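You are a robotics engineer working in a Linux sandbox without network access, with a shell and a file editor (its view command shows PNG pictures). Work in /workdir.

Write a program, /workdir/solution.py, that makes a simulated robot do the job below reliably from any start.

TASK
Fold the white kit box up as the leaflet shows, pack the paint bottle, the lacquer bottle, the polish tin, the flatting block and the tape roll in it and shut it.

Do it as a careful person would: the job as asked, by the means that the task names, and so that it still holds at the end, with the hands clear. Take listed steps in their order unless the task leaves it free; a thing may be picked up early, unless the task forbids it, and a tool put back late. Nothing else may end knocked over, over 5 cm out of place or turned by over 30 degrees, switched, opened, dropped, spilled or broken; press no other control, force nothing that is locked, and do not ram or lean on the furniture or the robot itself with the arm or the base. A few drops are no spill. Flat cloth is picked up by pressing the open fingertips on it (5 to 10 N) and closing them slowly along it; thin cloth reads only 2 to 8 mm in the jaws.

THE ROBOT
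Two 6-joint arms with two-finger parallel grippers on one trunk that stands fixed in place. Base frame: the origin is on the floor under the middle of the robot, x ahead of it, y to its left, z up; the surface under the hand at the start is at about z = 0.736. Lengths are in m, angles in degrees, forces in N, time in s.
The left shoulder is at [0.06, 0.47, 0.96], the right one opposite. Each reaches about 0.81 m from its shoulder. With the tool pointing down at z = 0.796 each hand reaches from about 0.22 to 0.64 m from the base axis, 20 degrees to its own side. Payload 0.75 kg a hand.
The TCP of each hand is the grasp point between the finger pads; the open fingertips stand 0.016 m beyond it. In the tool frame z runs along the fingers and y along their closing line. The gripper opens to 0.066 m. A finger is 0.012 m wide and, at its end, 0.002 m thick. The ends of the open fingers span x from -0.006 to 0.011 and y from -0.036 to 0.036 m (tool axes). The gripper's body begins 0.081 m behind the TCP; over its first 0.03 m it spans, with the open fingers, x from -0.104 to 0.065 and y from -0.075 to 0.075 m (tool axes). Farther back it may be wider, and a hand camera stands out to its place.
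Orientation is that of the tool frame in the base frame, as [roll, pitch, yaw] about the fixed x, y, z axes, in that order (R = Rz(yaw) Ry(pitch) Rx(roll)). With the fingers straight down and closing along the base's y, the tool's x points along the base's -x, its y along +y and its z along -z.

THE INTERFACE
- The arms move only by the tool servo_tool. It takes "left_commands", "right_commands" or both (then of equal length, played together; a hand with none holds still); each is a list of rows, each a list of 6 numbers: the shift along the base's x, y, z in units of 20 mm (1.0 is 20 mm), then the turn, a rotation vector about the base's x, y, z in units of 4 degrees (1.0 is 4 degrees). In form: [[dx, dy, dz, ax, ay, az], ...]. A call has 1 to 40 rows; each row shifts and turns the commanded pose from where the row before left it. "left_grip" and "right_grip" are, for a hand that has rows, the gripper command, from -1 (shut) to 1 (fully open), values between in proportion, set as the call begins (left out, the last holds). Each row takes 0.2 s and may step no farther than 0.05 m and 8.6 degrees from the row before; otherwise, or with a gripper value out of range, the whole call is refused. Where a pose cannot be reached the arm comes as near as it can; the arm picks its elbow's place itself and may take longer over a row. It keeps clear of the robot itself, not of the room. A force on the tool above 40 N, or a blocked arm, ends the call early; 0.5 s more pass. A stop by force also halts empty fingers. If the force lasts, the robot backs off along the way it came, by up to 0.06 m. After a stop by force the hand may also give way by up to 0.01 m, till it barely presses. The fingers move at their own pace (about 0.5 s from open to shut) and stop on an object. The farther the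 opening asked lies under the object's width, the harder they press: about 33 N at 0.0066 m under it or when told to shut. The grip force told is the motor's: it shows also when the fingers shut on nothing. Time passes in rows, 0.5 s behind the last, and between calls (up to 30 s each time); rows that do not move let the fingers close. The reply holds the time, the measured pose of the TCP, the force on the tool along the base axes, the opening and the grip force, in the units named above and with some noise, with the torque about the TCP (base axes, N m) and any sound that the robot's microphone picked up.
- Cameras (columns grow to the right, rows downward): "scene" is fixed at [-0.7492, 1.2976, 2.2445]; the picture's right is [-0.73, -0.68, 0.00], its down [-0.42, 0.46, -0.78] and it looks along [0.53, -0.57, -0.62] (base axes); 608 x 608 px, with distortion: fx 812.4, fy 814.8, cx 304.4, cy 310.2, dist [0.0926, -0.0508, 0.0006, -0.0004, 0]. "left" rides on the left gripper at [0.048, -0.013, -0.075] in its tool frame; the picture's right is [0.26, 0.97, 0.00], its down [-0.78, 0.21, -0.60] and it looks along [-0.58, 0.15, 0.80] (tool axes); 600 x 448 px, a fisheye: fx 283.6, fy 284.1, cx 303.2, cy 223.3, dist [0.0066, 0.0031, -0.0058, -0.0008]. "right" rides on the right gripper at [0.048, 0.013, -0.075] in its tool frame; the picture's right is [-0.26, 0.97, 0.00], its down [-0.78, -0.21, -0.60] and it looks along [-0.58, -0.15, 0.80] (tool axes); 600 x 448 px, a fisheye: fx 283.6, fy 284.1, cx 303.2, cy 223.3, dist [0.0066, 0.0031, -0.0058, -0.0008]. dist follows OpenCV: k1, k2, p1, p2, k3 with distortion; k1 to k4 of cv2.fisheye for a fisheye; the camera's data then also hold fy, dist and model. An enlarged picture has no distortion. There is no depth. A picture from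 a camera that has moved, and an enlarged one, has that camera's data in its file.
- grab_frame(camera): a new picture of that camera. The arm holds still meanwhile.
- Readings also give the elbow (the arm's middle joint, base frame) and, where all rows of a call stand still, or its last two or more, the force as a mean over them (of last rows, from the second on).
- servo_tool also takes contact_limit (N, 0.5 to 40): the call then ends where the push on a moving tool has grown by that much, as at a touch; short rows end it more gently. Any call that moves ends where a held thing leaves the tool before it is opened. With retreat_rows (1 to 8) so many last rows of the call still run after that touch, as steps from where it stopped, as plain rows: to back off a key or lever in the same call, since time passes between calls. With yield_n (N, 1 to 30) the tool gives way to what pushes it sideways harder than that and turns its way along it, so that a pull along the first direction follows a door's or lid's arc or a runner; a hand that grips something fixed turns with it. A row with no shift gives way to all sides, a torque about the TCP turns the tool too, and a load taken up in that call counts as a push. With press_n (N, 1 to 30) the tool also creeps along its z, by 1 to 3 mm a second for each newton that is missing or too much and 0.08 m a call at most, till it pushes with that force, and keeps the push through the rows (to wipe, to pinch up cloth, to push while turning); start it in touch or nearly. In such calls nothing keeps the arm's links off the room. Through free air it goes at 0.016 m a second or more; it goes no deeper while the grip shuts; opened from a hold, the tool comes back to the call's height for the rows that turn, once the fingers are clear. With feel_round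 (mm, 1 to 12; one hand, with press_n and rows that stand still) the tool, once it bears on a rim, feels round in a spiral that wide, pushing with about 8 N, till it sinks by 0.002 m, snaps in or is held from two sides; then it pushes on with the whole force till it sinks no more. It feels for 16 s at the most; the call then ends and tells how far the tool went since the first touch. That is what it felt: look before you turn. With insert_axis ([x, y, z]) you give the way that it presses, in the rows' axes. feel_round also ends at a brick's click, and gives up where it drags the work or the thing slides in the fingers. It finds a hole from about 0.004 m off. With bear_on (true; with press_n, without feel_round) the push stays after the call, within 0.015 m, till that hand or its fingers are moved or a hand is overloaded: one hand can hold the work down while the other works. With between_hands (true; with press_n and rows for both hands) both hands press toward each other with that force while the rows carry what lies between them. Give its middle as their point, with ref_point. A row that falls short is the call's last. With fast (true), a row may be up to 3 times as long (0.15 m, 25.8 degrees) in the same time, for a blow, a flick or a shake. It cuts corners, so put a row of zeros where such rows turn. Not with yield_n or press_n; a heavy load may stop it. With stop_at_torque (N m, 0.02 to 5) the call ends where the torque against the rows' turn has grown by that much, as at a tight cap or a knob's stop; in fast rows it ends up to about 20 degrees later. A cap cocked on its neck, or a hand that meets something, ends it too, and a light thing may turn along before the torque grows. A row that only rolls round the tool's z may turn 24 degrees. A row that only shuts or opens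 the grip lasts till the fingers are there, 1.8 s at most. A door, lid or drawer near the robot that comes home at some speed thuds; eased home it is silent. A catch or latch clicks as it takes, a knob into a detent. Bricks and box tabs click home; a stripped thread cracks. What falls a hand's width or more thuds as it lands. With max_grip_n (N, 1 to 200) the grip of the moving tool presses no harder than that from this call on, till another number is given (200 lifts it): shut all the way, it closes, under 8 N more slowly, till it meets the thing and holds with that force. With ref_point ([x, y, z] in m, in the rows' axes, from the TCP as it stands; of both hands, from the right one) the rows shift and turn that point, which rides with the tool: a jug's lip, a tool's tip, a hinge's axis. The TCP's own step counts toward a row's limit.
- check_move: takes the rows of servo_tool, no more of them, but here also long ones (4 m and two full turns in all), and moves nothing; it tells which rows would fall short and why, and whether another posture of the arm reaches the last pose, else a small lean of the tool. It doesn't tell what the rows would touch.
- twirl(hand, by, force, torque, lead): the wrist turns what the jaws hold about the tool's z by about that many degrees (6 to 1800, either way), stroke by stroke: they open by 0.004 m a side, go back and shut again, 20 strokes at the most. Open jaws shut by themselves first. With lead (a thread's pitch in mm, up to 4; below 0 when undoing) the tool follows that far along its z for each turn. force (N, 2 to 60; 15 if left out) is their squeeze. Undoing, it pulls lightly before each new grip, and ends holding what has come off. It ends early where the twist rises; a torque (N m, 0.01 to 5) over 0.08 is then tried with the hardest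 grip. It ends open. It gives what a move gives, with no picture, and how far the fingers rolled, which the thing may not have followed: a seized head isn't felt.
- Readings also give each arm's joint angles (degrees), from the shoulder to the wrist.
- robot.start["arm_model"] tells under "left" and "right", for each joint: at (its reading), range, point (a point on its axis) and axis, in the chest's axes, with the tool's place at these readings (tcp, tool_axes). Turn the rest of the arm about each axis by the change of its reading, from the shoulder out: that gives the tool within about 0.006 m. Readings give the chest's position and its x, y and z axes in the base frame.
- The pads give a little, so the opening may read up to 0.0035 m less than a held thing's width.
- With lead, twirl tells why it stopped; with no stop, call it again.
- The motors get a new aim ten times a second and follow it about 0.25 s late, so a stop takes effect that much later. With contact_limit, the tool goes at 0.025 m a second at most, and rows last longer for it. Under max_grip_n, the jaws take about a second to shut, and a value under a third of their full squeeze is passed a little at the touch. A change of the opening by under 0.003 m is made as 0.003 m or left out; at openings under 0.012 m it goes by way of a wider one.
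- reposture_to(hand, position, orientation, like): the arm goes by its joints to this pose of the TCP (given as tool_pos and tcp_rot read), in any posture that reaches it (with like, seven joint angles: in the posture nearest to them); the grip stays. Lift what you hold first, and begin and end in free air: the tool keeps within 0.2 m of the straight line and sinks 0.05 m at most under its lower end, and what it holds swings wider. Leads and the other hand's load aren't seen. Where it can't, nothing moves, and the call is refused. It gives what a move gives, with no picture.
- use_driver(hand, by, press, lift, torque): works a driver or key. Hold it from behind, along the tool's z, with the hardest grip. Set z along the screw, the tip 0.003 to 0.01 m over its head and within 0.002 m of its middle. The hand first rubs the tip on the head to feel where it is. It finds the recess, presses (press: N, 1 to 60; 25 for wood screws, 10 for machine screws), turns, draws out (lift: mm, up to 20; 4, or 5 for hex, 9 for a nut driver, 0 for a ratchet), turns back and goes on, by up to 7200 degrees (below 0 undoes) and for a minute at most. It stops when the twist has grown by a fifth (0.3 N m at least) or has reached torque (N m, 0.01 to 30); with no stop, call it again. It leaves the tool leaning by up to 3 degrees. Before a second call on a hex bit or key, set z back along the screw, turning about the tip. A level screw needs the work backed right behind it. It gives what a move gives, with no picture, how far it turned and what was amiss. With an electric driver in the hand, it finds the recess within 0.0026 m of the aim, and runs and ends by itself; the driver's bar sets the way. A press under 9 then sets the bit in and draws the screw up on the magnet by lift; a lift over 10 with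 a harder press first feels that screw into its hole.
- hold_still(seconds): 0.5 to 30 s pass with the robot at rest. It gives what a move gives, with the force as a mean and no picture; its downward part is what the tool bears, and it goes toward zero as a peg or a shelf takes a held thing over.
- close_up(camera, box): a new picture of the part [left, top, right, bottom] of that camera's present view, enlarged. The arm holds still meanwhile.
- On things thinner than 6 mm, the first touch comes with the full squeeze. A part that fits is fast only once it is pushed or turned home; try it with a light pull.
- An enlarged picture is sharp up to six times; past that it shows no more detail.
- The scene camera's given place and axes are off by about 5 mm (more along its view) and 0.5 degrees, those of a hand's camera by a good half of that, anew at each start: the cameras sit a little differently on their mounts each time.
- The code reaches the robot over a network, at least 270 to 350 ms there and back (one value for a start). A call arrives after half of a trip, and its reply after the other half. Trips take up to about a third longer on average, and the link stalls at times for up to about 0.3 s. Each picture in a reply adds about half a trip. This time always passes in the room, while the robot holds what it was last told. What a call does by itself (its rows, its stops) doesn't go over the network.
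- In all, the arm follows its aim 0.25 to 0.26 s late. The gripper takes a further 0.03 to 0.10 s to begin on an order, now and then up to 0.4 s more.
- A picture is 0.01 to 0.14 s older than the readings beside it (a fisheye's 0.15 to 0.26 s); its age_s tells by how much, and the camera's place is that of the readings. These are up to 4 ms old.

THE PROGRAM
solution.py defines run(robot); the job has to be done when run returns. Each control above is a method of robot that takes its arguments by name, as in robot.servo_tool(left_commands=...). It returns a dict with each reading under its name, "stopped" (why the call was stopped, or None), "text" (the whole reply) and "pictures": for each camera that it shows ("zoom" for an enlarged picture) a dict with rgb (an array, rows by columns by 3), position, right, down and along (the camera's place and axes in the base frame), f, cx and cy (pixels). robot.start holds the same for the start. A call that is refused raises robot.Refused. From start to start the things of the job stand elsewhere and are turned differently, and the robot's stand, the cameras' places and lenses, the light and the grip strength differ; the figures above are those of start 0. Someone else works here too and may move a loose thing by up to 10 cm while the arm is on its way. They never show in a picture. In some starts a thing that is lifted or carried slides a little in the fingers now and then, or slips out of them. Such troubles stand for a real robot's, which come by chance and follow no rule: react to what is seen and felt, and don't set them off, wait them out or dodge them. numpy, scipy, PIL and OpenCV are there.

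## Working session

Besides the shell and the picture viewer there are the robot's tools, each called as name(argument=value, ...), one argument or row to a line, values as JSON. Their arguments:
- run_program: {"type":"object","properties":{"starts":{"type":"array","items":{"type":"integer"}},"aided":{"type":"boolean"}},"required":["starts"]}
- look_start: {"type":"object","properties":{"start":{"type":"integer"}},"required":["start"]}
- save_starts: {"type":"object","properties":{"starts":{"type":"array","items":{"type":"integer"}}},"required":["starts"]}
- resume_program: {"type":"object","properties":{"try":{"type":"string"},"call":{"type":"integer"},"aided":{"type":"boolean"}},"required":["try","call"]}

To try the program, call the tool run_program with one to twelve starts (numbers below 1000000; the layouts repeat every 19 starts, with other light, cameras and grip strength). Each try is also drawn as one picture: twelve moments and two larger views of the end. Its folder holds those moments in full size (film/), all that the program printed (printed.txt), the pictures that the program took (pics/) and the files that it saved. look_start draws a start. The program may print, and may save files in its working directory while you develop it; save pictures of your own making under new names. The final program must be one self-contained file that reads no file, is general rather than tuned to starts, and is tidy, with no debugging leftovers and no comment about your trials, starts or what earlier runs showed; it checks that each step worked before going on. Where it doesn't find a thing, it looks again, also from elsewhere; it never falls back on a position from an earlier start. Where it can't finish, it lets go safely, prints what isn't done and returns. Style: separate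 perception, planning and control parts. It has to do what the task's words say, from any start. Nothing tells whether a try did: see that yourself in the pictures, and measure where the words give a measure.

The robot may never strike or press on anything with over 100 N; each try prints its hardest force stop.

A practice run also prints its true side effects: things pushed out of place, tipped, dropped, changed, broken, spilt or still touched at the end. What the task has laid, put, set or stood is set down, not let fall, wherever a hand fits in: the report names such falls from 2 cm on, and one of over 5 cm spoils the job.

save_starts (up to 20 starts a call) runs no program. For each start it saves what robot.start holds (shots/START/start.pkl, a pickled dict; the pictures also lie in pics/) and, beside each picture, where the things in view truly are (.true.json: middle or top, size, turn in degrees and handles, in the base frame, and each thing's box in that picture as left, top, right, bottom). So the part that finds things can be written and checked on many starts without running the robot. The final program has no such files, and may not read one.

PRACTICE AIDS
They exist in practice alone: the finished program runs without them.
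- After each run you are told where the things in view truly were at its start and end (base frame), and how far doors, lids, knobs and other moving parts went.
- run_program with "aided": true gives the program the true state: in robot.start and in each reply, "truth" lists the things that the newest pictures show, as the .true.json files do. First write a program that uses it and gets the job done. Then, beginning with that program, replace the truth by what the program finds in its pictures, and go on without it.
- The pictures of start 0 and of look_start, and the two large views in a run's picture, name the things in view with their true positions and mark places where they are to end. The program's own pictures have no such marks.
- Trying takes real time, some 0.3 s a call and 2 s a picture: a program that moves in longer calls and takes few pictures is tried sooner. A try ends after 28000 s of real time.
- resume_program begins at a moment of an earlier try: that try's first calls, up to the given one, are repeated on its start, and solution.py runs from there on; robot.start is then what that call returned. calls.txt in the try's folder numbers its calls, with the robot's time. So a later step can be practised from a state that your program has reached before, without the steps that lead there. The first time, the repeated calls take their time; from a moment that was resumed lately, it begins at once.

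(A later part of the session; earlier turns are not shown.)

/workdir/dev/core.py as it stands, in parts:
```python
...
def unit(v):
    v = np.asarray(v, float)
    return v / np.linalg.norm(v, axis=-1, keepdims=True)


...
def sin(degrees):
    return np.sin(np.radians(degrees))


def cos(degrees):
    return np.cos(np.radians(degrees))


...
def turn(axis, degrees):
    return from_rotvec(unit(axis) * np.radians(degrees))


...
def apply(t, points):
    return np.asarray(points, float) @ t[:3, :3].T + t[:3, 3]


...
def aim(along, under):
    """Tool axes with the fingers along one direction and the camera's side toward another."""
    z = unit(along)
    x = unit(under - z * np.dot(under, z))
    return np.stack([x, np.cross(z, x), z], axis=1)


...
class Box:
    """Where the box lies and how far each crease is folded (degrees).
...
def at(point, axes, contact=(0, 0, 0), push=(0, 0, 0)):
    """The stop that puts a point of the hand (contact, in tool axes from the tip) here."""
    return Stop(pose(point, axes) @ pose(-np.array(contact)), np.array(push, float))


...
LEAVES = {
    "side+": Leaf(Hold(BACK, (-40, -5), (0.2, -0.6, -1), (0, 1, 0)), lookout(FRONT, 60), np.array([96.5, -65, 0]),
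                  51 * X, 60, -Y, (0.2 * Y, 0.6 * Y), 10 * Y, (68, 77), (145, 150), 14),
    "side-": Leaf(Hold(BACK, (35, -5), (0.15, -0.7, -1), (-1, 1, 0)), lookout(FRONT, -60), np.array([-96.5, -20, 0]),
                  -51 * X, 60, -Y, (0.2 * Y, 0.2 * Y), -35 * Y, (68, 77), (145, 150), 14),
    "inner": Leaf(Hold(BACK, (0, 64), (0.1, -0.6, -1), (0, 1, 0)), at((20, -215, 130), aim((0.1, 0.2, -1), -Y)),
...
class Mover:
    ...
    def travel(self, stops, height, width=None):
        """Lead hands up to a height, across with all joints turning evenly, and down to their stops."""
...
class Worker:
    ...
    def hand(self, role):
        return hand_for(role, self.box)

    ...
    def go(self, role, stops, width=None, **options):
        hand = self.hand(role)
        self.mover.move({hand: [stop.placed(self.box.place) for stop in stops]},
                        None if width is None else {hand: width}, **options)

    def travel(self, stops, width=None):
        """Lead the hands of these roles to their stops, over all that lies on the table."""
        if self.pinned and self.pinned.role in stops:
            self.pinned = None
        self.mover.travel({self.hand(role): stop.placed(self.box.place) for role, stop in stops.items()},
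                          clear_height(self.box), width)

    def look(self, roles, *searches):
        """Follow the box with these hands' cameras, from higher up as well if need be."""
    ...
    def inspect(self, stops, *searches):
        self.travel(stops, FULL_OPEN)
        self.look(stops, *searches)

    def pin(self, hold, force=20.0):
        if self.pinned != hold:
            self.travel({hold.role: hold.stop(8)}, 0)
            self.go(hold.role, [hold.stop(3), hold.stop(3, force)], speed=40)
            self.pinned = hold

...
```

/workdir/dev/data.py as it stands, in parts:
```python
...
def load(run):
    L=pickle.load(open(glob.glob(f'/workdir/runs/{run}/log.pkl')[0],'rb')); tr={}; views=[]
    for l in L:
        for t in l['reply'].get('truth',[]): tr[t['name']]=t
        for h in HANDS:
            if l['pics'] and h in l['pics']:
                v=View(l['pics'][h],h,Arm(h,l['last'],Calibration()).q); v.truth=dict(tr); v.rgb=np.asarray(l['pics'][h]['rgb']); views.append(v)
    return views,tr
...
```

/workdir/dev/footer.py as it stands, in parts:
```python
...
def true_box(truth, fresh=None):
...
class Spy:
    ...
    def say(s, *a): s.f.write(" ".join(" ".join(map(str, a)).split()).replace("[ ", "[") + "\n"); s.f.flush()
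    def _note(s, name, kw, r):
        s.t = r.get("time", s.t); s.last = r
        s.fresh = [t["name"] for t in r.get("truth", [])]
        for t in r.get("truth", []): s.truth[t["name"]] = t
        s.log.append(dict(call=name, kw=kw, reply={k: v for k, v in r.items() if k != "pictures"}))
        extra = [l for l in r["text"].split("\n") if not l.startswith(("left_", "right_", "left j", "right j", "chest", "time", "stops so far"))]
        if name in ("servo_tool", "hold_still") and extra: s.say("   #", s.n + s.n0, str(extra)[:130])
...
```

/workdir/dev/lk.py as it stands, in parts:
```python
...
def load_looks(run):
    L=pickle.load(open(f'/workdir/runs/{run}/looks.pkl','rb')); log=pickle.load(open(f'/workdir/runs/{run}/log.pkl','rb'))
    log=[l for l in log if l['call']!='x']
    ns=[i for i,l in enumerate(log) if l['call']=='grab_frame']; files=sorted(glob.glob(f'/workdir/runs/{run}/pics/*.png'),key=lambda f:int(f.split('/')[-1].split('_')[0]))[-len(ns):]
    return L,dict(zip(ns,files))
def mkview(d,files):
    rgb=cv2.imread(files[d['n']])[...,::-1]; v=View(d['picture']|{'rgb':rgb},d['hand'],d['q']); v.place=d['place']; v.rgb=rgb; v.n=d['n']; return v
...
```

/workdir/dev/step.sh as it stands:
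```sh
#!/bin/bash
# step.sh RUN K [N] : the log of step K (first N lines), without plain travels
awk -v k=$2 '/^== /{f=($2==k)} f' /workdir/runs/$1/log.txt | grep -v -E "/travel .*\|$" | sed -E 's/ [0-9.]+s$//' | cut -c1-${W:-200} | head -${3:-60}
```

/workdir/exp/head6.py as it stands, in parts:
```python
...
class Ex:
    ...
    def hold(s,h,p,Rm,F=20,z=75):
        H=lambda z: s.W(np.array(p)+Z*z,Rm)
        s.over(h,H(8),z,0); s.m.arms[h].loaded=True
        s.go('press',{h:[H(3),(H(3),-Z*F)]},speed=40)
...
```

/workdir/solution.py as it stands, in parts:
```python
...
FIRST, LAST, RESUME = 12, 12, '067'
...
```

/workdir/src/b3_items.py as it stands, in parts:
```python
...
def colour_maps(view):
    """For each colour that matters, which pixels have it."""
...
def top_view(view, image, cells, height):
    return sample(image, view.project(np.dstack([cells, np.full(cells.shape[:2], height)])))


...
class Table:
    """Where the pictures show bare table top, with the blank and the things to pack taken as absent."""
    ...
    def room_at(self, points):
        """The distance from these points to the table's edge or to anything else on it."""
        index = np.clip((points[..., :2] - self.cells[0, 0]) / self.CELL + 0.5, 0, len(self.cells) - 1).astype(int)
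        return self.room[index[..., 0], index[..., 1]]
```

View /tmp/m.png

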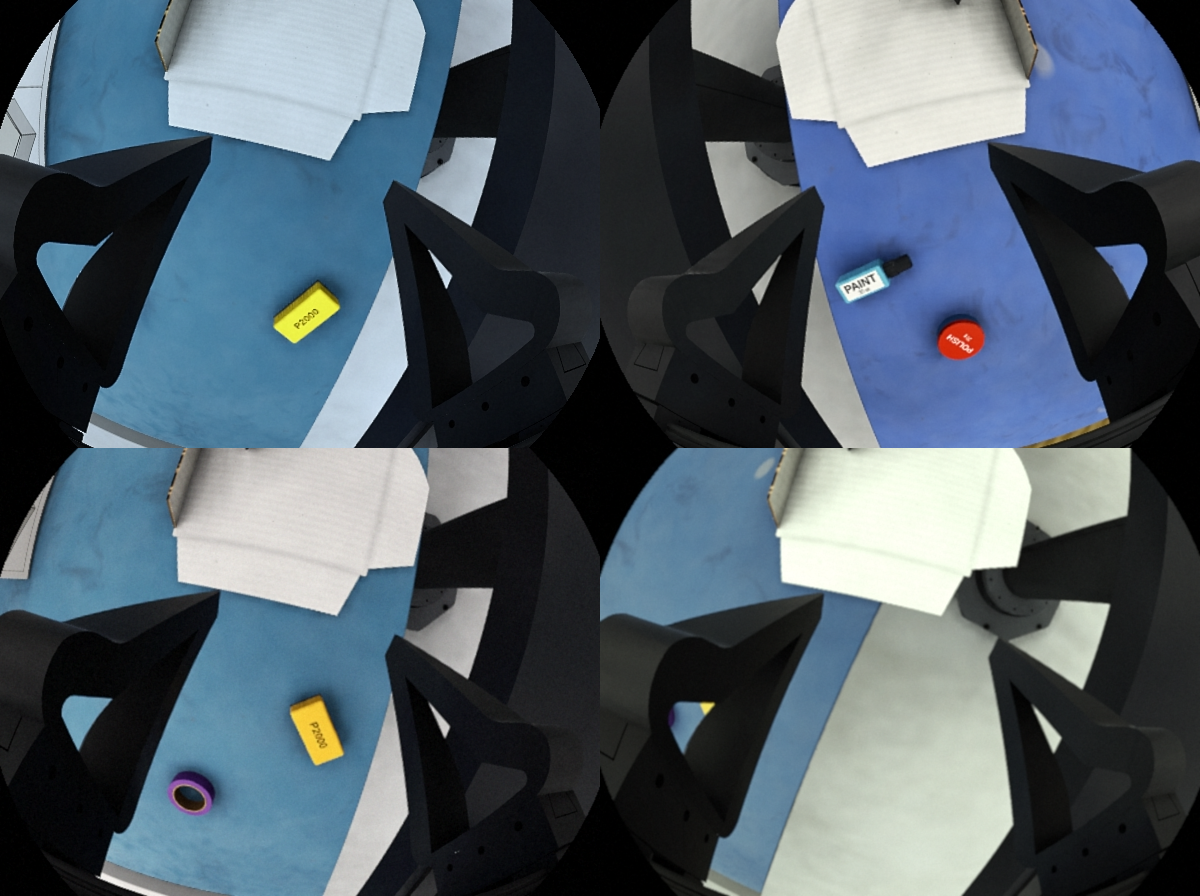

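```bash
cd /workdir && cat > exp/p2.py <<'E'
def experiment(job, d):
    name = {12: "wing-", 3: "side+", 11: "wing+"}[FIRST]; leaf = LEAVES[name]; role = 1 - leaf.hold.role; hand = job.hand(role)
    job.inspect({role: leaf.lookout}); job.pin(leaf.hold); job.look([role])
    L, o = np.linalg.norm(leaf.out), unit(leaf.out)
    def stop(lean, roll, twist, out, up, push=(0, 0, 0)):
        axes = turn(np.cross(Z, o), roll) @ aim(lean - Z, turn(np.cross(lean, o), twist) @ leaf.under)
        corner = (-6 * np.sign(axes[2, 0]), np.sign(axes[:, 1] @ o) * leaf.width / 2, 0)
        return at(leaf.hinge + o * out + Z * up, axes, corner, push)
    for k, (lf, roll, twist) in enumerate(((1, 5, 0), (1, 5, 8), (1, 5, -8), (1, 5, 16), (2, 5, 12), (1, 10, 8), (1, 5, 8), (0.1, 5, 0), (1, 5, 0))):
        S = partial(stop, leaf.leans[0] * lf, roll, twist); jam = -8 * o
        job.travel({role: S(L + 11, 6)}, leaf.width)
        job.go(role, [S(L + 7, -1.5), S(L + 7, -1.5, -3 * Z), S(L, -1.5, jam - 5 * Z)], speed=30); res = [d.last[hand + "_grip_force"]]
        for a in (4, 8):
            push = jam * cos(a) + Z * (2 - 8 * sin(a)) + min(3, 0.2 * a) * (Z * cos(a) - o * sin(a))
            job.go(role, [S(L * cos(a) - 8 * min(1, a / 15) ** 0.5, L * sin(a) - 1.5, push)], speed=30); res += ["g", d.last[hand + "_grip_force"], "angle", true_box(d.truth)["folds"][name]]
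        d.say("TRY", lf, roll, twist, *res, "q", np.round(np.degrees(job.mover.arms[hand].q)))
        job.go(role, [S(L + 12, L * 0.6)])
        job.inspect({role: leaf.lookout})
E
dev/mk.sh 12 12 067 exp/p2.py; cat dev/mk.sh; cat dev/footer.py
```

```text
067_start0 call [250]
067_start1 call [213]
067_start15 call [227]
067_start3 call []
067_start7 call []
067_start8 call [240]
#!/bin/bash
# mk.sh            -> final solution.py ;  mk.sh FIRST LAST [RUN_to_resume] -> dev build with logging (prints the call to resume from)
cd /workdir; cat src/[a-y]*.py > dev/core.py; cp dev/core.py solution.py
if [ -n "$1" ]; then (echo; echo "FIRST, LAST, RESUME = $1, $2, '$3'"; cat dev/footer.py $4) >> solution.py; fi
[ -n "$3" ] && python3 -c "
import pickle,glob
for r in sorted(glob.glob('/workdir/runs/$3_*')): print(r[14:],'call',[x['n'] for x in pickle.load(open(r+'/states.pkl','rb')) if x['k']==$1])"
python3 -m py_compile solution.py


# ---------------------------------------------------------------- dev only
import pickle, sys, time, glob, traceback, copy
np.set_printoptions(precision=1, suppress=True, linewidth=200)
SHORT = {"side": "s", "front ear": "fe", "back ear": "be", "wing": "w"}
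def short(n): return SHORT[n[:-1]] + n[-1] if n[-1] in "+-" else n
def true_box(truth, fresh=None):
    b = truth.get("white kit box")
    if not b: return None
    side = 1 if abs(wrap(b["yaw"])) < 90 else -1
    names = {"front": "front wall", "rim": "wall top", "inner": "inner wall", "back": "back wall", "lid": "lid", "flap": "lid flap"}
    for sign, word in zip("+-", ("right", "left")[::side]):
        names |= {"side" + sign: word + " side", "front ear" + sign: word + " front ear", "back ear" + sign: word + " back ear", "wing" + sign: word + " lid wing"}
    folds = {n: truth["white kit box " + t]["now"] for n, t in names.items() if "white kit box " + t in truth}
    stale = {n for n, t in names.items() if fresh is not None and "white kit box " + t not in fresh}
    if fresh and "white kit box lid" in fresh and "back" in stale:
        p = (np.array(truth["white kit box lid"]["pivot"]) - b["centre"]) * 1e3
        folds["back"] = float(np.degrees(np.arctan2(p[2], p[1] * cos(b["yaw"]) - p[0] * sin(b["yaw"]) - 86.5))); stale.discard("back")
    return dict(spot=[b["centre"][0] * 1e3, b["centre"][1] * 1e3, wrap(b["yaw"], 180)], height=b["centre"][2] * 1e3, side=side, folds=folds, tilt=b["tilt"], stale=stale)
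class Spy:
    def __init__(s, robot):
        s._r = robot; s.start = robot.start; s.Refused = robot.Refused; s.log = []; s.truth = {}; s.f = open("log.txt", "w"); s.n = 0; s.n0 = 0; s.t = 0; s.shown = {}
        s._note("start", {}, robot.start)
    def say(s, *a): s.f.write(" ".join(" ".join(map(str, a)).split()).replace("[ ", "[") + "\n"); s.f.flush()
    def _note(s, name, kw, r):
        s.t = r.get("time", s.t); s.last = r
        s.fresh = [t["name"] for t in r.get("truth", [])]
        for t in r.get("truth", []): s.truth[t["name"]] = t
        s.log.append(dict(call=name, kw=kw, reply={k: v for k, v in r.items() if k != "pictures"}))
        extra = [l for l in r["text"].split("\n") if not l.startswith(("left_", "right_", "left j", "right j", "chest", "time", "stops so far"))]
        if name in ("servo_tool", "hold_still") and extra: s.say("   #", s.n + s.n0, str(extra)[:130])
    def __getattr__(s, name):
        def call(**kw):
            r = getattr(s._r, name)(**kw); s.n += 1; s._note(name, kw, r); return r
        return call
    def changes(s):
        b = true_box(s.truth, s.fresh)
        if not b: return ""
        now = {short(n): a for n, a in b["folds"].items() if n not in b["stale"]} | {"box": np.r_[b["spot"], b["tilt"]]}
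        now |= {n.split()[0]: np.r_[np.array(s.truth[n]["centre"]) * 1e3, s.truth[n]["yaw"], s.truth[n]["tilt"]] for n in KINDS if n in s.truth}
        out = []
        for n, a in now.items():
            if np.abs(a - s.shown.get(n, 0)).max() > 1.5: s.shown[n] = a; out.append("%s=%s" % (n, np.round(a).astype(int)))
        return " ".join(out)
import os
if RESUME: RESUME = RESUME + "_" + os.path.basename(os.getcwd()).split("_")[1]
def dump_box(b): return b and (b.spot.copy(), b.height, b.side, dict(b.folds))
def dump_view(v): return dict(hand=v.hand, q=v.q, place=v.place, n=v.n, picture=v.picture)
def run(robot):
    d = Spy(robot); job = Job(d); m = job.mover; sc = job.scene; looks = []; states = []
    def tag(): 
        f = sys._getframe(2); out = []
        while f:
            if f.f_code.co_name in ("attempt", "run"): break
            if f.f_code.co_name not in ("go", "move", "<lambda>") and f.f_code.co_name not in out: out.append(f.f_code.co_name)
            f = f.f_back
        return "/".join(out[:2][::-1])
    def move(ways=None, widths=None, **k):
        try: Mover.move(m, ways, widths, **k)
        finally:
            B = job.box.place if job.box else np.eye(4); o = ""
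            for h in HANDS if "press_tabs" in tag() or "tuck" in tag() else sorted(set(ways or {}) | set(widths or {})):
                a = m.arms[h]; o += " %s%s e%s F%s w%.0f" % (h[0], apply(inverse(B), a.tip[:3, 3]).round().astype(int), (B[:3, :3].T @ gap(a.goal.tip, a.tip)[0]).round().astype(int), a.force.round().astype(int), a.width)
            d.say(d.n + d.n0, tag(), o, "|", d.changes())
    def view(hand):
        v = Mover.view(m, hand); v.n = d.n; v.picture = {k: x for k, x in d.last["pictures"][hand].items() if k != "rgb"}; return v
    m.move, m.view = move, view
    fits = []
    def fit(*a, f=fit_box): r = f(*a); fits.append(r[1]); return r
    globals()["fit_box"] = fit
    globals()["print"] = lambda *a, p=print: (d.say("PRINT", *a), p(*a))
    def see_box(views, searches):
        before = dump_box(sc.box); fits.clear(); t = time.process_time(); ok = Scene.see_box(sc, views, searches); b = true_box(d.truth, d.fresh)
        names = sorted({n for c in searches for n in c[0]})
        d.say("  LOOK", [v.n for v in views], "ok" if ok else "BAD", "fit", np.round(np.array(fits[1::2]) * 100).astype(int), sc.box.spot, "d%s" % (sc.box.spot - b["spot"]) if b else "",
              *("%s=%.0f" % (short(n), sc.box.folds[n]) + ("(%.0f%s)" % (b["folds"].get(n, -99), "?" * (n in b["stale"])) if b else "") for n in names), "%.1fs" % (time.process_time() - t))
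        looks.append(dict(kind="box", views=[dump_view(v) for v in views], before=before, after=dump_box(sc.box), searches=searches, truth=b, ok=ok)); return ok
    def see_item(name, views, reach=None):
        before = sc.items.get(name); ok = Scene.see_item(sc, name, views, reach); i = sc.items.get(name); t = d.truth.get(name)
        d.say("  ITEM", name, views[0].n, "ok" if ok else "BAD", *((i.point, round(i.yaw), "%.2f" % i.score) if ok else ()), *(("d", i.point[:2] - np.array(t["centre"][:2]) * 1e3, round(wrap(i.yaw - t["yaw"], KINDS[name].period or .1))) if ok and t else ()))
        looks.append(dict(kind=name, views=[dump_view(v) for v in views], before=before and tuple(before), after=i and tuple(i), box=dump_box(sc.box), reach=reach, truth=t, ok=ok)); return ok
    sc.see_box, sc.see_item = see_box, see_item
    if LAST < 50:
        def attempt(title, step):
            try: step(); return True
            except Trouble as e: print(title, e); return False
        job.attempt = attempt
    KEEP = ("command", "lead", "planned", "doubt")
    if RESUME:
        st = [x for x in pickle.load(open("/workdir/runs/%s/states.pkl" % RESUME, "rb")) if x["k"] == FIRST][-1]
        sc.box = Box(*st["box"]); sc.items = {n: Item(*i) for n, i in st["items"].items()}; sc.calibration.errors = st["errors"]
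        sc.table = Table.__new__(Table); sc.table.__dict__ = st["table"]; job.pinned = st["pinned"] and Hold(*st["pinned"]); d.n0 = st["n"]; d.truth = st["truth"] | d.truth
        for h in HANDS:
            for k in KEEP: setattr(m.arms[h], k, st[h][k])
            m.arms[h].goal = Stop(*st[h]["goal"])
        if "left_tool_pos" not in robot.start: [m.arms[h].read(st["reply"]) for h in HANDS]
    try:
        steps = job.steps()
        if "experiment" in globals(): steps[FIRST] = ("experiment", lambda: experiment(job, d))
        for k in range(FIRST, len(steps) + 1):
            if sc.table: states.append(copy.deepcopy(dict(k=k, n=d.n + d.n0, box=dump_box(sc.box), items={n: tuple(i) for n, i in sc.items.items()}, errors=sc.calibration.errors, pinned=job.pinned and tuple(job.pinned), truth=d.truth,
                reply=[l["reply"] for l in d.log if "left_tool_pos" in l["reply"]][-1], **{h: {x: getattr(m.arms[h], x) for x in KEEP} | {"goal": tuple(m.arms[h].goal)} for h in HANDS})) | dict(table=sc.table.__dict__))
            if k > LAST or k == len(steps): break
            d.say("==", k, steps[k][0], "call", d.n + d.n0, "t=%.0f" % d.t)
            if not job.attempt(*steps[k]): print("FAILED", k, steps[k][0]); break
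        if LAST > 50:
            with suppress(Trouble): job.withdraw()
        d.say("== END t=%.0f" % d.t)
    except Exception: d.say(traceback.format_exc()); print("CRASH", traceback.format_exc()[-400:])
    finally:
        for n, x in (("log", d.log), ("looks", looks), ("states", states)): pickle.dump(x, open(n + ".pkl", "wb"))
_spy_init = Spy.__init__
def _init(s, robot):
    _spy_init(s, robot)
    if RESUME and "left_tool_pos" not in robot.start:
        s.start = [x for x in pickle.load(open("/workdir/runs/%s/states.pkl" % RESUME, "rb")) if x["k"] == FIRST][-1]["reply"]; s.log.append(dict(call="x", kw={}, reply=s.start))
Spy.__init__ = _init
```

resume_program(
  try="067_start0",
  call=250,
  aided=true,
)

```text
start 0: the program ran to its end; ended at 732 s after 78 calls; force stops 1, the hardest at 40 N; side effects: kit box lid is still touched; picture: runs/069_start0/film.png
truly, at the start (base frame, m): white kit box middle [0.404, -0.024, 0.738], turned -7.0 degrees; paint bottle middle [0.253, -0.343, 0.747], turned 104.0 degrees; white kit box inside top [0.404, -0.022, 0.739], turned -7.0 degrees; lacquer bottle middle [0.412, -0.33, 0.747], turned -64.0 degrees; polish tin middle [0.555, -0.292, 0.746], turned 45.0 degrees; flatting block middle [0.302, 0.375, 0.746], turned -122.0 degrees; tape roll middle [0.514, 0.416, 0.745], turned -108.0 degrees; white kit box inner wall middle [0.383, -0.192, 0.738], turned to -0.0 degrees (shut 90.0, open 0.0); white kit box wall top middle [0.387, -0.164, 0.738], turned to -0.0 degrees (shut 90.0, open 0.0); white kit box front wall middle [0.39, -0.135, 0.738], turned to -0.0 degrees (shut 90.0, open 0.0); white kit box left front ear middle [0.269, -0.12, 0.738], turned to -0.0 degrees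 (shut 90.0, open 0.0); white kit box right front ear middle [0.511, -0.15, 0.738], turned to -0.0 degrees (shut 90.0, open 0.0); white kit box left back ear middle [0.297, 0.102, 0.738], turned to 0.0 degrees (shut 90.0, open 0.0); white kit box back wall middle [0.418, 0.088, 0.738], turned to -0.0 degrees (shut 90.0, open 0.0); white kit box left side middle [0.283, -0.009, 0.738], turned to 0.0 degrees (shut 90.0, open 0.0); white kit box left lid wing middle [0.321, 0.211, 0.738], turned to 0.0 degrees (shut 90.0, open 0.0)
truly, at the end (base frame, m): white kit box middle [0.395, -0.12, 0.738], turned -1.0 degrees; paint bottle middle [0.253, -0.343, 0.747], turned 104.0 degrees; white kit box inside top [0.395, -0.118, 0.739], turned -1.0 degrees; lacquer bottle middle [0.407, -0.361, 0.747], turned -65.0 degrees; flatting block middle [0.302, 0.375, 0.746], turned -122.0 degrees; tape roll middle [0.514, 0.416, 0.745], turned -108.0 degrees; white kit box lid middle [0.397, 0.099, 0.738], turned to 0.0 degrees (shut 90.0, open 0.0); white kit box right lid wing middle [0.487, 0.102, 0.758], turned to 95.1 degrees (shut 90.0, open 0.0); white kit box back wall middle [0.396, -0.008, 0.738], turned to -0.0 degrees (shut 90.0, open 0.0); white kit box right back ear middle [0.464, -0.037, 0.764], turned to 88.3 degrees (shut 90.0, open 0.0); white kit box lid flap middle [0.398, 0.202, 0.738], turned to 0.1 degrees (shut 90.0, open 0.0); white kit box left lid wing middle [0.285, 0.104, 0.738], turned to 0.0 degrees (shut 90.0, open 0.0); white kit box left back ear middle [0.327, -0.035, 0.764], turned to 87.9 degrees (shut 90.0, open 0.0); white kit box right side middle [0.492, -0.121, 0.764], turned to 88.8 degrees (shut 90.0, open 0.0); white kit box left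 side middle [0.298, -0.119, 0.764], turned to 88.8 degrees (shut 90.0, open 0.0); white kit box inner wall middle [0.394, -0.2, 0.765], turned to 101.6 degrees (shut 90.0, open 0.0)
truly, parts that move: white kit box inner wall turns from 90 (shut) to 0 (open) degrees: -0 at the start, -0 to 124.2 on the way, 101.6 at the end; white kit box wall top turns from 90 (shut) to 0 (open) degrees: -0 at the start, -0 to 80.9 on the way, 77.5 at the end; white kit box front wall turns from 90 (shut) to 0 (open) degrees: -0 at the start, -0 to 92.2 on the way, 89.6 at the end; white kit box left front ear turns from 90 (shut) to 0 (open) degrees: -0 at the start, -9.4 to 151.8 on the way, 89.6 at the end; white kit box right front ear turns from 90 (shut) to 0 (open) degrees: -0 at the start, -4.9 to 148.3 on the way, 89.6 at the end; white kit box left back ear turns from 90 (shut) to 0 (open) degrees: 0 at the start, -0.5 to 147.2 on the way, 87.9 at the end; white kit box back wall turns from 90 (shut) to 0 (open) degrees: -0 at the start, -0 to -0 on the way, -0 at the end; white kit box left side turns from 90 (shut) to 0 (open) degrees: 0 at the start, 0 to 139.1 on the way, 88.8 at the end
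```

```bash
cd /workdir && grep -v "travel\|LOOK" runs/069_start0/log.txt | cut -c1-170; dev/mk.sh 3 3 067 exp/p2.py
```

```text
== 12 experiment call 250 t=604
255 experiment/pin r[46 203 4] e[1 0 1] F[17 20 20] w0 |
258 experiment l[-109 250 1] e[1 1 -1] F[-12 9 8] w50 |
259 experiment l[-108 250 3] e[-2 1 -2] F[-12 2 -12] w52 | w-=2
260 experiment l[-107 250 5] e[-3 1 -3] F[-15 4 -12] w52 | w-=6
TRY 1 5 0 2.9 g 5.6 angle 2.3 g 6.4 angle 5.5 q [-55. 27. 119. -5. 23. -138.]
261 experiment l[-121 248 30] e[1 -1 1] F[7 -10 -8] w50 | w-=0
266 experiment l[-110 247 2] e[1 2 -1] F[-12 8 10] w50 |
267 experiment l[-109 247 3] e[-2 1 -2] F[-14 5 -10] w52 | w-=2
268 experiment l[-107 247 5] e[-2 1 -3] F[-12 3 -11] w52 | w-=5
TRY 1 5 8 3.2 g 5.9 angle 2.3 g 6.3 angle 5.0 q [-55. 27. 118. -5. 24. -131.]
269 experiment l[-121 245 30] e[2 -1 1] F[7 -9 -8] w50 | w-=0
274 experiment l[-110 252 0] e[0 -1 -1] F[-16 8 12] w51 |
275 experiment l[-94 252 10] e[11 -1 6] F[-2 0 -8] w50 |
276 experiment l[-91 250 14] e[12 -2 6] F[-2 1 -9] w50 |
TRY 1 5 -8 4.2 g 0.1 angle 0.0 g 0.0 angle 0.0 q [-53. 26. 118. -5. 23. -146.]
277 experiment l[-121 253 29] e[0 0 1] F[6 -10 -8] w50 |
282 experiment l[-111 244 2] e[1 1 -1] F[-14 9 10] w51 |
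283 experiment l[-111 243 5] e[-2 1 -1] F[-12 3 -10] w52 | w-=4
284 experiment l[-110 244 6] e[-3 1 -2] F[-14 2 -12] w52 | w-=6 box=[394 -119 0 0]
TRY 1 5 16 3.4 g 5.2 angle 3.6 g 6.1 angle 6.0 q [-56. 27. 117. -5. 25. -122.]
285 experiment l[-124 242 32] e[0 0 2] F[4 -8 -8] w50 | w-=0
290 experiment l[-111 245 4] e[1 1 -1] F[-15 9 13] w51 |
291 experiment l[-110 245 5] e[-2 0 -2] F[-13 1 -10] w52 | w-=2
292 experiment l[-109 245 8] e[-4 1 -3] F[-15 2 -10] w52 | w-=5
TRY 2 5 12 3.7 g 5.7 angle 2.0 g 6.4 angle 5.1 q [-52. 26. 124. -40. 15. -88.]
293 experiment l[-123 244 32] e[1 0 1] F[7 -8 -9] w50 | w-=0
# 297 ["left hand out of reach, approached as far as the arm can: row 8 (row 8: the arm would meet the robot's body; short by 0.005 m an
298 experiment l[-110 250 4] e[1 4 0] F[-12 9 8] w50 |
299 experiment l[-110 249 7] e[-2 4 -1] F[-13 5 -11] w52 | w-=4
300 experiment l[-109 249 9] e[-3 4 -1] F[-12 5 -11] w52 | w-=7
TRY 1 10 8 2.5 g 5.8 angle 3.5 g 6.5 angle 7.1 q [-57. 26. 120. 6. 21. -141.]
301 experiment l[-123 246 35] e[0 0 4] F[6 -10 -8] w50 | w-=0
306 experiment l[-109 248 2] e[2 3 -1] F[-13 10 9] w50 |
307 experiment l[-109 248 3] e[-2 2 -2] F[-14 6 -11] w51 | w-=3
308 experiment l[-108 248 5] e[-3 3 -3] F[-14 5 -12] w52 | w-=5
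TRY 1 5 8 3.4 g 5.3 angle 2.6 g 6.4 angle 5.1 q [-55. 27. 117. -5. 24. -129.]
309 experiment l[-122 245 31] e[1 -1 2] F[8 -9 -8] w50 | w-=0
314 experiment l[-109 251 0] e[1 2 -1] F[-15 11 8] w51 |
315 experiment l[-108 251 2] e[-3 2 -2] F[-14 6 -9] w52 | w-=3
316 experiment l[-108 251 3] e[-5 2 -4] F[-14 2 -10] w52 |
TRY 0.1 5 0 3.5 g 6.6 angle 2.8 g 6.2 angle 4.3 q [-58. 30. 110. 7. 37. -150.]
317 experiment l[-121 248 29] e[0 -1 1] F[7 -10 -8] w50 | w-=0
322 experiment l[-109 250 1] e[1 1 -1] F[-16 9 11] w51 |
323 experiment l[-108 250 2] e[-2 1 -3] F[-12 1 -10] w52 | w-=2
324 experiment l[-108 250 4] e[-5 1 -4] F[-17 3 -12] w52 | w-=4
TRY 1 5 0 4.2 g 6.9 angle 1.8 g 6.4 angle 4.1 q [-54. 27. 118. -6. 24. -135.]
325 experiment l[-121 249 29] e[0 0 0] F[7 -10 -7] w50 | w-=0
== END t=731
067_start0 call [73]
067_start1 call [68]
067_start15 call [68]
067_start3 call [107]
067_start7 call [74]
067_start8 call [81]
```

resume_program(
  try="067_start7",
  call=74,
  aided=true,
)

```text
start 7: the program ran to its end; ended at 292 s after 77 calls; force stops 0; side effects: kit box is still touched; picture: runs/070_start7/film.png
truly, at the start (base frame, m): white kit box middle [0.4, 0.053, 0.735], turned -173.0 degrees; paint bottle middle [0.38, -0.348, 0.745], turned 126.0 degrees; white kit box inside top [0.401, 0.051, 0.737], turned -173.0 degrees; lacquer bottle middle [0.334, -0.531, 0.745], turned -17.0 degrees; polish tin middle [0.258, -0.351, 0.744], turned -64.0 degrees; flatting block middle [0.512, 0.312, 0.744], turned 119.0 degrees; tape roll middle [0.389, 0.318, 0.743], turned 57.0 degrees; white kit box lid flap middle [0.439, -0.266, 0.735], turned to 0.0 degrees (shut 90.0, open 0.0); white kit box lid middle [0.427, -0.164, 0.735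], turned to 0.0 degrees (shut 90.0, open 0.0); white kit box right side middle [0.279, 0.038, 0.735], turned to 0.0 degrees (shut 90.0, open 0.0); white kit box right lid wing middle [0.316, -0.181, 0.735], turned to 0.0 degrees (shut 90.0, open 0.0); white kit box front wall middle [0.387, 0.165, 0.735], turned to -0.0 degrees (shut 90.0, open 0.0); white kit box back wall middle [0.414, -0.058, 0.735], turned to -0.0 degrees (shut 90.0, open 0.0); white kit box right front ear middle [0.266, 0.15, 0.735], turned to -0.0 degrees (shut 90.0, open 0.0); white kit box right back ear middle [0.293, -0.073, 0.735], turned to 0.0 degrees (shut 90.0, open 0.0); white kit box wall top middle [0.383, 0.193, 0.735], turned to -0.0 degrees (shut 90.0, open 0.0)
truly, at the end (base frame, m): white kit box middle [0.406, 0.052, 0.735], turned -175.0 degrees; paint bottle middle [0.38, -0.348, 0.745], turned 126.0 degrees; white kit box inside top [0.407, 0.05, 0.737], turned -175.0 degrees; lacquer bottle middle [0.334, -0.531, 0.745], turned -17.0 degrees; flatting block middle [0.512, 0.312, 0.744], turned 119.0 degrees; tape roll middle [0.4, 0.362, 0.743], turned 56.0 degrees; white kit box right side middle [0.285, 0.041, 0.735], turned to 0.0 degrees (shut 90.0, open 0.0); white kit box back wall middle [0.416, -0.06, 0.735], turned to 0.0 degrees (shut 90.0, open 0.0); white kit box front wall middle [0.396, 0.164, 0.735], turned to 0.0 degrees (shut 90.0, open 0.0); white kit box right back ear middle [0.295, -0.07, 0.735], turned to 0.0 degrees (shut 90.0, open 0.0); white kit box right front ear middle [0.275, 0.153, 0.735], turned to 0.0 degrees (shut 90.0, open 0.0); white kit box wall top middle [0.394, 0.193, 0.735], turned to 0.1 degrees (shut 90.0, open 0.0); white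 kit box inner wall middle [0.391, 0.221, 0.735], turned to -0.0 degrees (shut 90.0, open 0.0); white kit box left front ear middle [0.518, 0.175, 0.735], turned to 0.0 degrees (shut 90.0, open 0.0); white kit box left side middle [0.528, 0.063, 0.735], turned to 0.1 degrees (shut 90.0, open 0.0); white kit box left back ear middle [0.538, -0.048, 0.735], turned to 0.0 degrees (shut 90.0, open 0.0)
truly, parts that move: white kit box lid flap turns from 90 (shut) to 0 (open) degrees: 0 at the start, 0 to 0 on the way, 0 at the end; white kit box lid turns from 90 (shut) to 0 (open) degrees: 0 at the start, 0 to 0 on the way, 0 at the end; white kit box right side turns from 90 (shut) to 0 (open) degrees: 0 at the start, 0 to 0 on the way, 0 at the end; white kit box right lid wing turns from 90 (shut) to 0 (open) degrees: 0 at the start, 0 to 0 on the way, 0 at the end; white kit box front wall turns from 90 (shut) to 0 (open) degrees: -0 at the start, -0 to -0 on the way, 0 at the end; white kit box back wall turns from 90 (shut) to 0 (open) degrees: -0 at the start, -0 to -0 on the way, 0 at the end; white kit box right front ear turns from 90 (shut) to 0 (open) degrees: -0 at the start, -0 to -0 on the way, 0 at the end; white kit box right back ear turns from 90 (shut) to 0 (open) degrees: 0 at the start, 0 to 0 on the way, 0 at the end
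```

```bash
cd /workdir && grep  "TRY\|#" runs/070_start7/log.txt | cut -c1-170
```

```text
TRY 1 5 0 4.5 g 4.4 angle 3.6 g 5.9 angle 9.3 q [-33. 59. 51. -14. 67. 62.]
TRY 1 5 8 4.7 g 4.7 angle 6.2 g 5.2 angle 10.6 q [-33. 60. 50. -14. 67. 53.]
TRY 1 5 -8 5.0 g 0.5 angle -0.0 g 0.0 angle -0.0 q [-34. 58. 55. -14. 65. 69.]
TRY 1 5 16 3.8 g 5.3 angle 7.5 g 5.9 angle 11.0 q [-34. 60. 48. -13. 68. 44.]
TRY 2 5 12 4.7 g 5.2 angle 8.0 g 5.7 angle 12.7 q [-30. 54. 63. -25. 56. 58.]
TRY 1 10 8 3.7 g 5.2 angle 5.5 g 5.7 angle 10.1 q [-32. 63. 44. -16. 74. 52.]
TRY 1 5 8 3.7 g 4.3 angle 5.0 g 5.4 angle 11.0 q [-33. 58. 53. -14. 66. 52.]
TRY 0.1 5 0 3.7 g 5.3 angle 6.2 g 5.9 angle 11.0 q [-36. 64. 40. -5. 78. 53.]
TRY 1 5 0 4.6 g 4.3 angle 4.0 g 5.5 angle 9.7 q [-33. 57. 56. -14. 64. 60.]
```

```bash
cd /workdir; sed -n '1,/^class Table/p' src/b3_items.py; cat > /tmp/v.py <<'E'
import sys,re
sys.path.insert(0,'/workdir/dev')
from lk import *
for s in (0,1,3,7,8,15):
    run=f'067_start{s}'; L,files=load_looks(run); st=pickle.load(open(f'/workdir/runs/{run}/states.pkl','rb'))
    T=Table.__new__(Table); T.__dict__=st[0]['table']
    for k,name in ((4,'side-'),(12,'wing-')):
        x=[a for a in st if a['k']==k]
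        if not x: continue
        l=[l for l in L if l['kind']=='box' and l['views'][0]['n']>x[0]['n']][0]; v=mkview(l['views'][0],files); b=Box(*l['after']); leaf=LEAVES[name]
        ds=np.arange(-60,90,1.); P=apply(b.place,leaf.hinge+leaf.out+ds[:,None]*unit(leaf.out)-1.5*Z)
        on=T.room_at(P)>0
        m=top_view(v,colour_maps(v)['table']*1.0,P[None,:,:2],b.height-1.5)[0]>.5
        print(s,name,b.spot.round(),'map edge',ds[on].max() if on.any() else None,'seen',ds[m].max() if m.any() else None)
E
python3 /tmp/v.py
```

```text
# ============================================================== perception: the things to pack and the table

def colour_maps(view):
    """For each colour that matters, which pixels have it."""
    hue, saturation, value = cv2.split(cv2.cvtColor(view.light, cv2.COLOR_RGB2HSV))

    def tinted(first, last, least_saturation, least_value):
        return ((hue - first) % 360 < last - first) & (saturation > least_saturation) & (value > least_value)

    maps = {"red": tinted(-28, 26, 0.5, 0.42), "orange": tinted(0, 85, 0.12, 0.42), "yellow": tinted(34, 78, 0.42, 0.5),
            "blue": tinted(165, 245, 0.15, 0.3), "table": tinted(165, 245, 0.22, 0.22),
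            "purple": tinted(249, 320, 0.28, 0.38), "black": value < 0.3}
    white = (saturation < 0.25) & (value > 0.45)
    green = view.light[..., 1]
    sky = maps["blue"] & (green > 1.25 * np.median(np.r_[green[maps["table"]], 0.5]))
    maps |= {"paint": white | sky, "lacquer": white | maps["orange"], "ground": white & ~maps["orange"] | maps["table"]}
    return {name: np.float32(mask) for name, mask in maps.items()}


def strip(x0, x1, y0, y1):
    return lambda x, y: np.minimum(np.minimum(x - x0, x1 - x), np.minimum(y - y0, y1 - y))


def ring(inner, outer):
    return lambda x, y: np.minimum(np.hypot(x, y) - inner, outer - np.hypot(x, y))


def fringe(shape, near, far):
    return lambda x, y: np.minimum(-shape(x, y) - near, far + shape(x, y))


def bottle_zones(body, border):
    """Zones of a top view: (colour, weight, height, shape); a weight below 0 means that the colour is absent."""
    cap = strip(15, 36, -5.5, 5.5)
    return [(body, 1, 22, strip(-35, 9, -9, 9)), (border, 0.6, 22, strip(-37, 11, 9, 12)),
            (border, 0.6, 22, strip(-37, 11, -12, -9)), (border, 0.6, 22, strip(-38, -34, -11, 11)),
            ("black", 1, 13, cap), ("black", -2, 13, fringe(cap, 6, 10)),
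            ("ground", 1.5, 22, fringe(strip(-38, 38, -12, 12), 8, 18))]


def plain_zones(colour, height, shape, outline):
    return [(colour, 1, height, shape), (colour, -1.5, height, fringe(shape, 0, 6)),
            ("ground", 1.5, height, fringe(outline, 8, 18))]


class Kind(NamedTuple):
    """A thing to pack; its own x runs along its length."""
    length: float
    width: float
    height: float
    period: float  # the turn after which it looks the same; 0 if it is round
    hold: float  # where along its length it is gripped
    zones: list


KINDS = {
    "paint bottle": Kind(76, 24, 22, 360, -10, bottle_zones("paint", "blue")),
    "lacquer bottle": Kind(76, 24, 22, 360, -10, bottle_zones("lacquer", "orange")),
    "polish tin": Kind(51, 51, 20, 0, 0, plain_zones("red", 20, *[ring(-9, 25.5)] * 2)),
    "flatting block": Kind(64, 32, 20, 180, 0, plain_zones("yellow", 20, *[strip(-32, 32, -16, 16)] * 2)),
    "tape roll": Kind(54, 54, 18, 0, 0, plain_zones("purple", 18, ring(20.5, 27), ring(-9, 27))),
}


class Item(NamedTuple):
    point: np.ndarray  # the middle of its underside
    yaw: float
    score: float


def top_view(view, image, cells, height):
    return sample(image, view.project(np.dstack([cells, np.full(cells.shape[:2], height)])))


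def cell_grid(middle, reach, cell):
    offsets = around(reach, cell)
    return (grid(offsets, offsets) + middle[:2]).reshape(len(offsets), -1, 2)


def match_item(view, maps, kind, middle, reach, cell, yaws):
    cells, kernel = cell_grid(middle, reach, cell), cell_grid(np.zeros(2), 56, cell)
    tops = {zone: top_view(view, maps[zone[0]], cells, middle[2] + zone[1]) for zone in {z[::2] for z in kind.zones}}
    best = Item(middle, 0.0, 0.0)
    for yaw in yaws:
        score = 1.0
        for colour, weight, height, shape in kind.zones:
            mask = np.clip(shape(kernel @ (cos(yaw), sin(yaw)), kernel @ (-sin(yaw), cos(yaw))) / cell + 0.5, 0, 1)
            share = cv2.filter2D(tops[colour, height], -1, np.float32(mask / mask.sum()), borderType=cv2.BORDER_CONSTANT)
            score = score * np.clip(share if weight > 0 else 1 - share, 0, 1) ** abs(weight)
        if score.max() > best.score:
            best = Item(np.r_[cells.reshape(-1, 2)[score.argmax()], middle[2]], yaw, score.max())
    return best


def find_item(view, kind, middle, reach):
    """The best match of a thing that lies at the height of this point, within reach of it."""
    maps = colour_maps(view)
    if view.eye[2] - middle[2] < 150:  # the fingers hide the ground beside it
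        maps["ground"] = np.maximum(maps["ground"], 1 - view.clear)
    rough = match_item(view, maps, kind, middle, reach + 56, 3, np.arange(0, kind.period or 1, 12))
    return match_item(view, maps, kind, rough.point, 62, 1, rough.yaw + around(9 if kind.period else 0, 1.5))


class Table:
0 side- [407. -43.  -4.] map edge 36.0 seen None
0 wing- [ 392. -116.    0.] map edge 28.0 seen 30.0
1 side- [409. -55.   1.] map edge -6.0 seen None
1 wing- [ 391. -117.    0.] map edge 27.0 seen 3.0
3 side- [412. -42.  -2.] map edge 21.0 seen 22.0
8 side- [412.  48.   1.] map edge -9.0 seen None
8 wing- [392. 115.  -0.] map edge -1.0 seen None
15 side- [435. -50.  -1.] map edge -60.0 seen None
15 wing- [ 439. -114.    3.] map edge None seen None
```

```bash
cd /workdir && dev/step.sh 067_start3 9 70 | cut -c1-200
```

```text
== 9 lock the front wall call 199 t=491
LOOK [202] ok fit [96] [412.6 -39.8 -3. ] d[-7.4 -1.8 -0. ] rim=1(0)
204 pry/pin l[-1 63 4] e[-1 -1 1] F[6 -8 20] w0 |
LOOK [205] ok fit [94] [413.3 -39.9 -3. ] d[-6.7 -0.9 -0. ] rim=1(0)
207 roll_front_wall/pry r[4 -167 0] e[-2 2 -1] F[-11 -16 9] w51 |
208 roll_front_wall/pry r[8 -139 48] e[2 4 4] F[-3 -8 -3] w51 | rim=41 inner=21 box=[422 -37 -2 0]
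209 roll_front_wall/pry r[5 -181 37] e[-1 1 -2] F[11 8 -5] w50 | rim=16 inner=6
LOOK [212] ok fit [95] [415. -38.3 -2.3] d[-7. -1.3 -0.3] rim=22(16)
214 roll_front_wall r[58 -132 77] e[0 -4 -2] F[-1 -3 -8] w0 | front=39 rim=35 inner=15
215 roll_front_wall r[58 -131 73] e[0 -2 1] F[3 0 5] w50 | front=56
216 roll_front_wall r[59 -90 66] e[1 -2 2] F[-10 -8 6] w50 | front=85
217 roll_front_wall r[59 -76 50] e[1 -2 5] F[1 -1 12] w44 | front=92 rim=33 inner=38 fe+=97
218 roll_front_wall r[61 -73 43] e[3 0 8] F[-9 -9 14] w38 | inner=67 s+=81 fe+=95
# 219 ['stopped in row 3 (right hand): the held thing left the tool; the commanded pose is now the measured one']
221 roll_front_wall r[62 -72 40] e[4 2 12] F[-15 -12 12] w30 | rim=29 inner=87 fe+=93 s-=82
222 roll_front_wall r[63 -73 39] e[5 4 18] F[-17 -13 17] w26 | inner=98 s+=83
223 roll_front_wall r[63 -74 38] e[5 8 21] F[-13 -10 17] w22 | rim=31 inner=105 fe+=91 s-=84
224 pinch_front_wall/grip r[63 -77 37] e[5 5 20] F[-14 -12 18] w18 | front=90 rim=33 inner=113 s+=85
225 pinch_front_wall/grip r[63 -77 37] e[5 5 20] F[5 5 2] w26 | front=88 rim=31 inner=107 fe+=89 s-=86
226 pinch_front_wall/grip r[63 -78 37] e[5 4 20] F[4 3 1] w12 | front=90 rim=39 inner=124 s+=87 box=[423 -35 -1 0]
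227 pinch_front_wall/grip r[63 -78 37] e[5 4 20] F[-1 -1 1] w26 | front=88 rim=30 inner=111
228 pinch_front_wall/grip r[63 -78 37] e[5 4 20] F[1 0 0] w11 | front=90 rim=39 inner=125
229 pinch_front_wall/grip r[63 -77 37] e[5 5 20] F[7 7 1] w26 | front=88 rim=30 inner=110
230 pinch_front_wall/grip r[63 -78 37] e[5 4 20] F[-6 -5 0] w11 | front=90 rim=40 inner=125
231 pinch_front_wall/grip r[62 -77 37] e[4 5 20] F[3 3 1] w26 | front=88 rim=32 inner=110
232 pinch_front_wall/grip r[63 -78 37] e[5 4 20] F[5 4 1] w11 | front=90 rim=41 inner=125
233 pinch_front_wall/grip r[63 -77 37] e[5 5 20] F[4 4 1] w27 | front=88 rim=32 inner=110
234 pinch_front_wall/grip r[63 -78 37] e[5 4 20] F[2 2 0] w11 | front=90 rim=41 inner=125
235 pinch_front_wall/grip r[63 -76 37] e[5 6 20] F[7 6 1] w27 | front=88 rim=31 inner=109
236 pinch_front_wall/grip r[63 -77 37] e[5 5 20] F[3 3 1] w11 | front=90 rim=40 inner=125
237 pinch_front_wall/grip r[62 -76 37] e[4 6 20] F[-1 0 1] w27 | front=88 rim=32 inner=110
238 pinch_front_wall/grip r[62 -77 37] e[4 5 20] F[5 4 4] w11 | front=90 rim=40 inner=125
239 pinch_front_wall/grip r[61 -77 37] e[3 5 20] F[-2 -2 1] w26 | front=88 rim=33 inner=111
240 pinch_front_wall/grip r[61 -77 37] e[3 5 20] F[5 5 4] w10 | front=90 rim=41 inner=125 s-=88
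241 pinch_front_wall/grip r[61 -77 37] e[3 5 20] F[0 1 1] w26 | front=88 rim=33 inner=110
244 press_tabs_home/settle l[-59 -77 62] e[-1 0 -1] F[-9 14 2] w0 r[61 -76 37] e[3 6 20] F[-4 -2 0] w26 |
245 roll_front_wall/press_tabs_home l[-68 -57 6] e[-10 21 -47] F[2 -2 3] w0 r[61 -77 37] e[3 5 20] F[-3 -3 1] w26 | rim=29 inner=108 box=[414 -43 4 0]
246 press_tabs_home/grip l[-69 -56 6] e[-11 21 -47] F[2 -2 3] w0 r[60 -77 37] e[2 5 20] F[-3 -3 1] w15 | front=90 rim=34 inner=122 box=[416 -38 3 0]
247 press_tabs_home/grip l[-68 -56 6] e[-10 21 -47] F[2 -1 3] w0 r[60 -77 37] e[2 5 20] F[2 1 1] w12 | rim=40 inner=124
248 press_tabs_home/travel l[-67 -56 73] e[1 0 -1] F[-1 2 -7] w0 r[59 -76 37] e[1 6 20] F[1 2 -1] w11 | rim=43 box=[418 -34 0 0]
250 press_tabs_home/settle l[-56 -84 66] e[2 -4 3] F[4 -7 -3] w0 r[59 -76 37] e[1 6 20] F[1 2 0] w10 |
251 press_tabs_home/settle l[-58 -80 62] e[0 0 -1] F[10 -17 -5] w0 r[59 -76 37] e[1 6 20] F[2 2 0] w10 |
252 roll_front_wall/press_tabs_home l[-60 -78 54] e[-2 2 1] F[7 -10 25] w0 r[60 -76 37] e[2 6 20] F[-2 0 0] w9 | rim=51
253 press_tabs_home/grip l[-60 -76 51] e[-2 4 -2] F[4 -6 23] w0 r[60 -77 37] e[2 5 20] F[1 1 0] w12 | rim=64 inner=105
254 press_tabs_home/grip l[-60 -75 50] e[-2 5 -3] F[3 -3 22] w0 r[60 -77 37] e[2 5 20] F[5 4 1] w8 | rim=70 inner=110
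255 press_tabs_home/grip l[-60 -75 50] e[-2 5 -3] F[2 -3 22] w0 r[61 -77 37] e[3 5 20] F[-1 -1 0] w13 | inner=109
256 press_tabs_home/grip l[-60 -75 50] e[-2 5 -3] F[3 -3 22] w0 r[61 -77 37] e[3 5 20] F[4 3 1] w8 | inner=111
257 press_tabs_home/grip l[-69 -59 10] e[-11 21 -43] F[2 -2 7] w0 r[61 -78 37] e[3 4 20] F[-1 -1 0] w18 | rim=55 inner=101 box=[417 -37 0 0]
258 press_tabs_home/grip l[-69 -58 8] e[-11 21 -45] F[2 -2 4] w0 r[61 -78 37] e[3 4 20] F[4 4 0] w8 | rim=58 inner=121 box=[416 -34 1 0]
261 roll_front_wall/press_tabs_home l[-68 -55 7] e[-10 21 -46] F[3 -4 4] w0 r[60 -77 37] e[2 5 20] F[6 6 0] w8 |
# 262 ["right hand out of reach, approached as far as the arm can: row 1 (row 1: the arm can't take that pose from this posture; short b
262 press_tabs_home/grip l[-69 -54 6] e[-11 22 -47] F[3 -3 3] w0 r[60 -76 37] e[2 6 20] F[4 4 1] w12 | rim=52 inner=114
263 press_tabs_home/grip l[-69 -54 6] e[-11 22 -47] F[2 -2 3] w0 r[60 -76 37] e[2 6 20] F[3 3 0] w9 | rim=56 inner=121
266 press_tabs_home/settle l[-59 -75 63] e[-1 1 0] F[-7 11 3] w0 r[60 -76 37] e[2 6 20] F[2 1 0] w8 |
267 roll_front_wall/press_tabs_home l[-68 -56 8] e[-10 21 -45] F[1 -3 2] w0 r[60 -76 37] e[2 6 20] F[1 1 1] w8 | rim=59
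268 press_tabs_home/grip l[-68 -55 8] e[-10 21 -45] F[1 -2 3] w0 r[60 -76 37] e[2 6 20] F[2 2 1] w14 | rim=54 inner=109
269 press_tabs_home/grip l[-68 -55 8] e[-10 21 -45] F[1 -2 3] w0 r[61 -76 37] e[3 6 20] F[2 1 0] w8 | rim=58 inner=120
272 roll_front_wall/grip r[60 -76 37] e[2 6 20] F[-4 -4 0] w66 | front=82 rim=41 inner=83
273 inspect/travel r[66 -71 85] e[6 5 10] F[3 3 -7] w66 | front=52 rim=38 inner=74 s+=82 fe+=87 box=[417 -32 1 0]
LOOK [275, 276] ok fit [94] [410.6 -33. 0.5] d[-6.4 -1. -0.5] front=56(52) inner=56(74) rim=51(38)
PRINT lock the front wall: the tabs aren't home
LOOK [279, 280] ok fit [94] [410.7 -33.2 0.5] d[-6.3 -1.2 -0.5] front=56(52) inner=55(74) rim=53(38)
281 pin/travel l[-3 66 5] e[-3 2 -3] F[-8 7 4] w0 | s-=84
282 roll_front_wall/pin l[-1 64 4] e[-1 0 1] F[3 -4 24] w0 |
LOOK [283] ok fit [91] [411.6 -34.8 0.6] d[-6.4 -1.8 -0.4]
285 roll_front_wall r[58 -129 78] e[0 -1 -1] F[1 0 -7] w0 |
286 roll_front_wall r[58 -128 70] e[0 0 -1] F[2 0 4] w50 |
287 roll_front_wall r[58 -90 62] e[0 -1 -1] F[-12 -8 3] w50 |
288 roll_front_wall r[60 -67 67] e[2 7 22] F[-3 -1 24] w42 | front=74 rim=51 inner=62 s+=90 fe+=119 s-=89
289 roll_front_wall r[61 -65 62] e[3 8 27] F[-22 -14 29] w36 | front=76 rim=53 inner=60 fe+=122
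```

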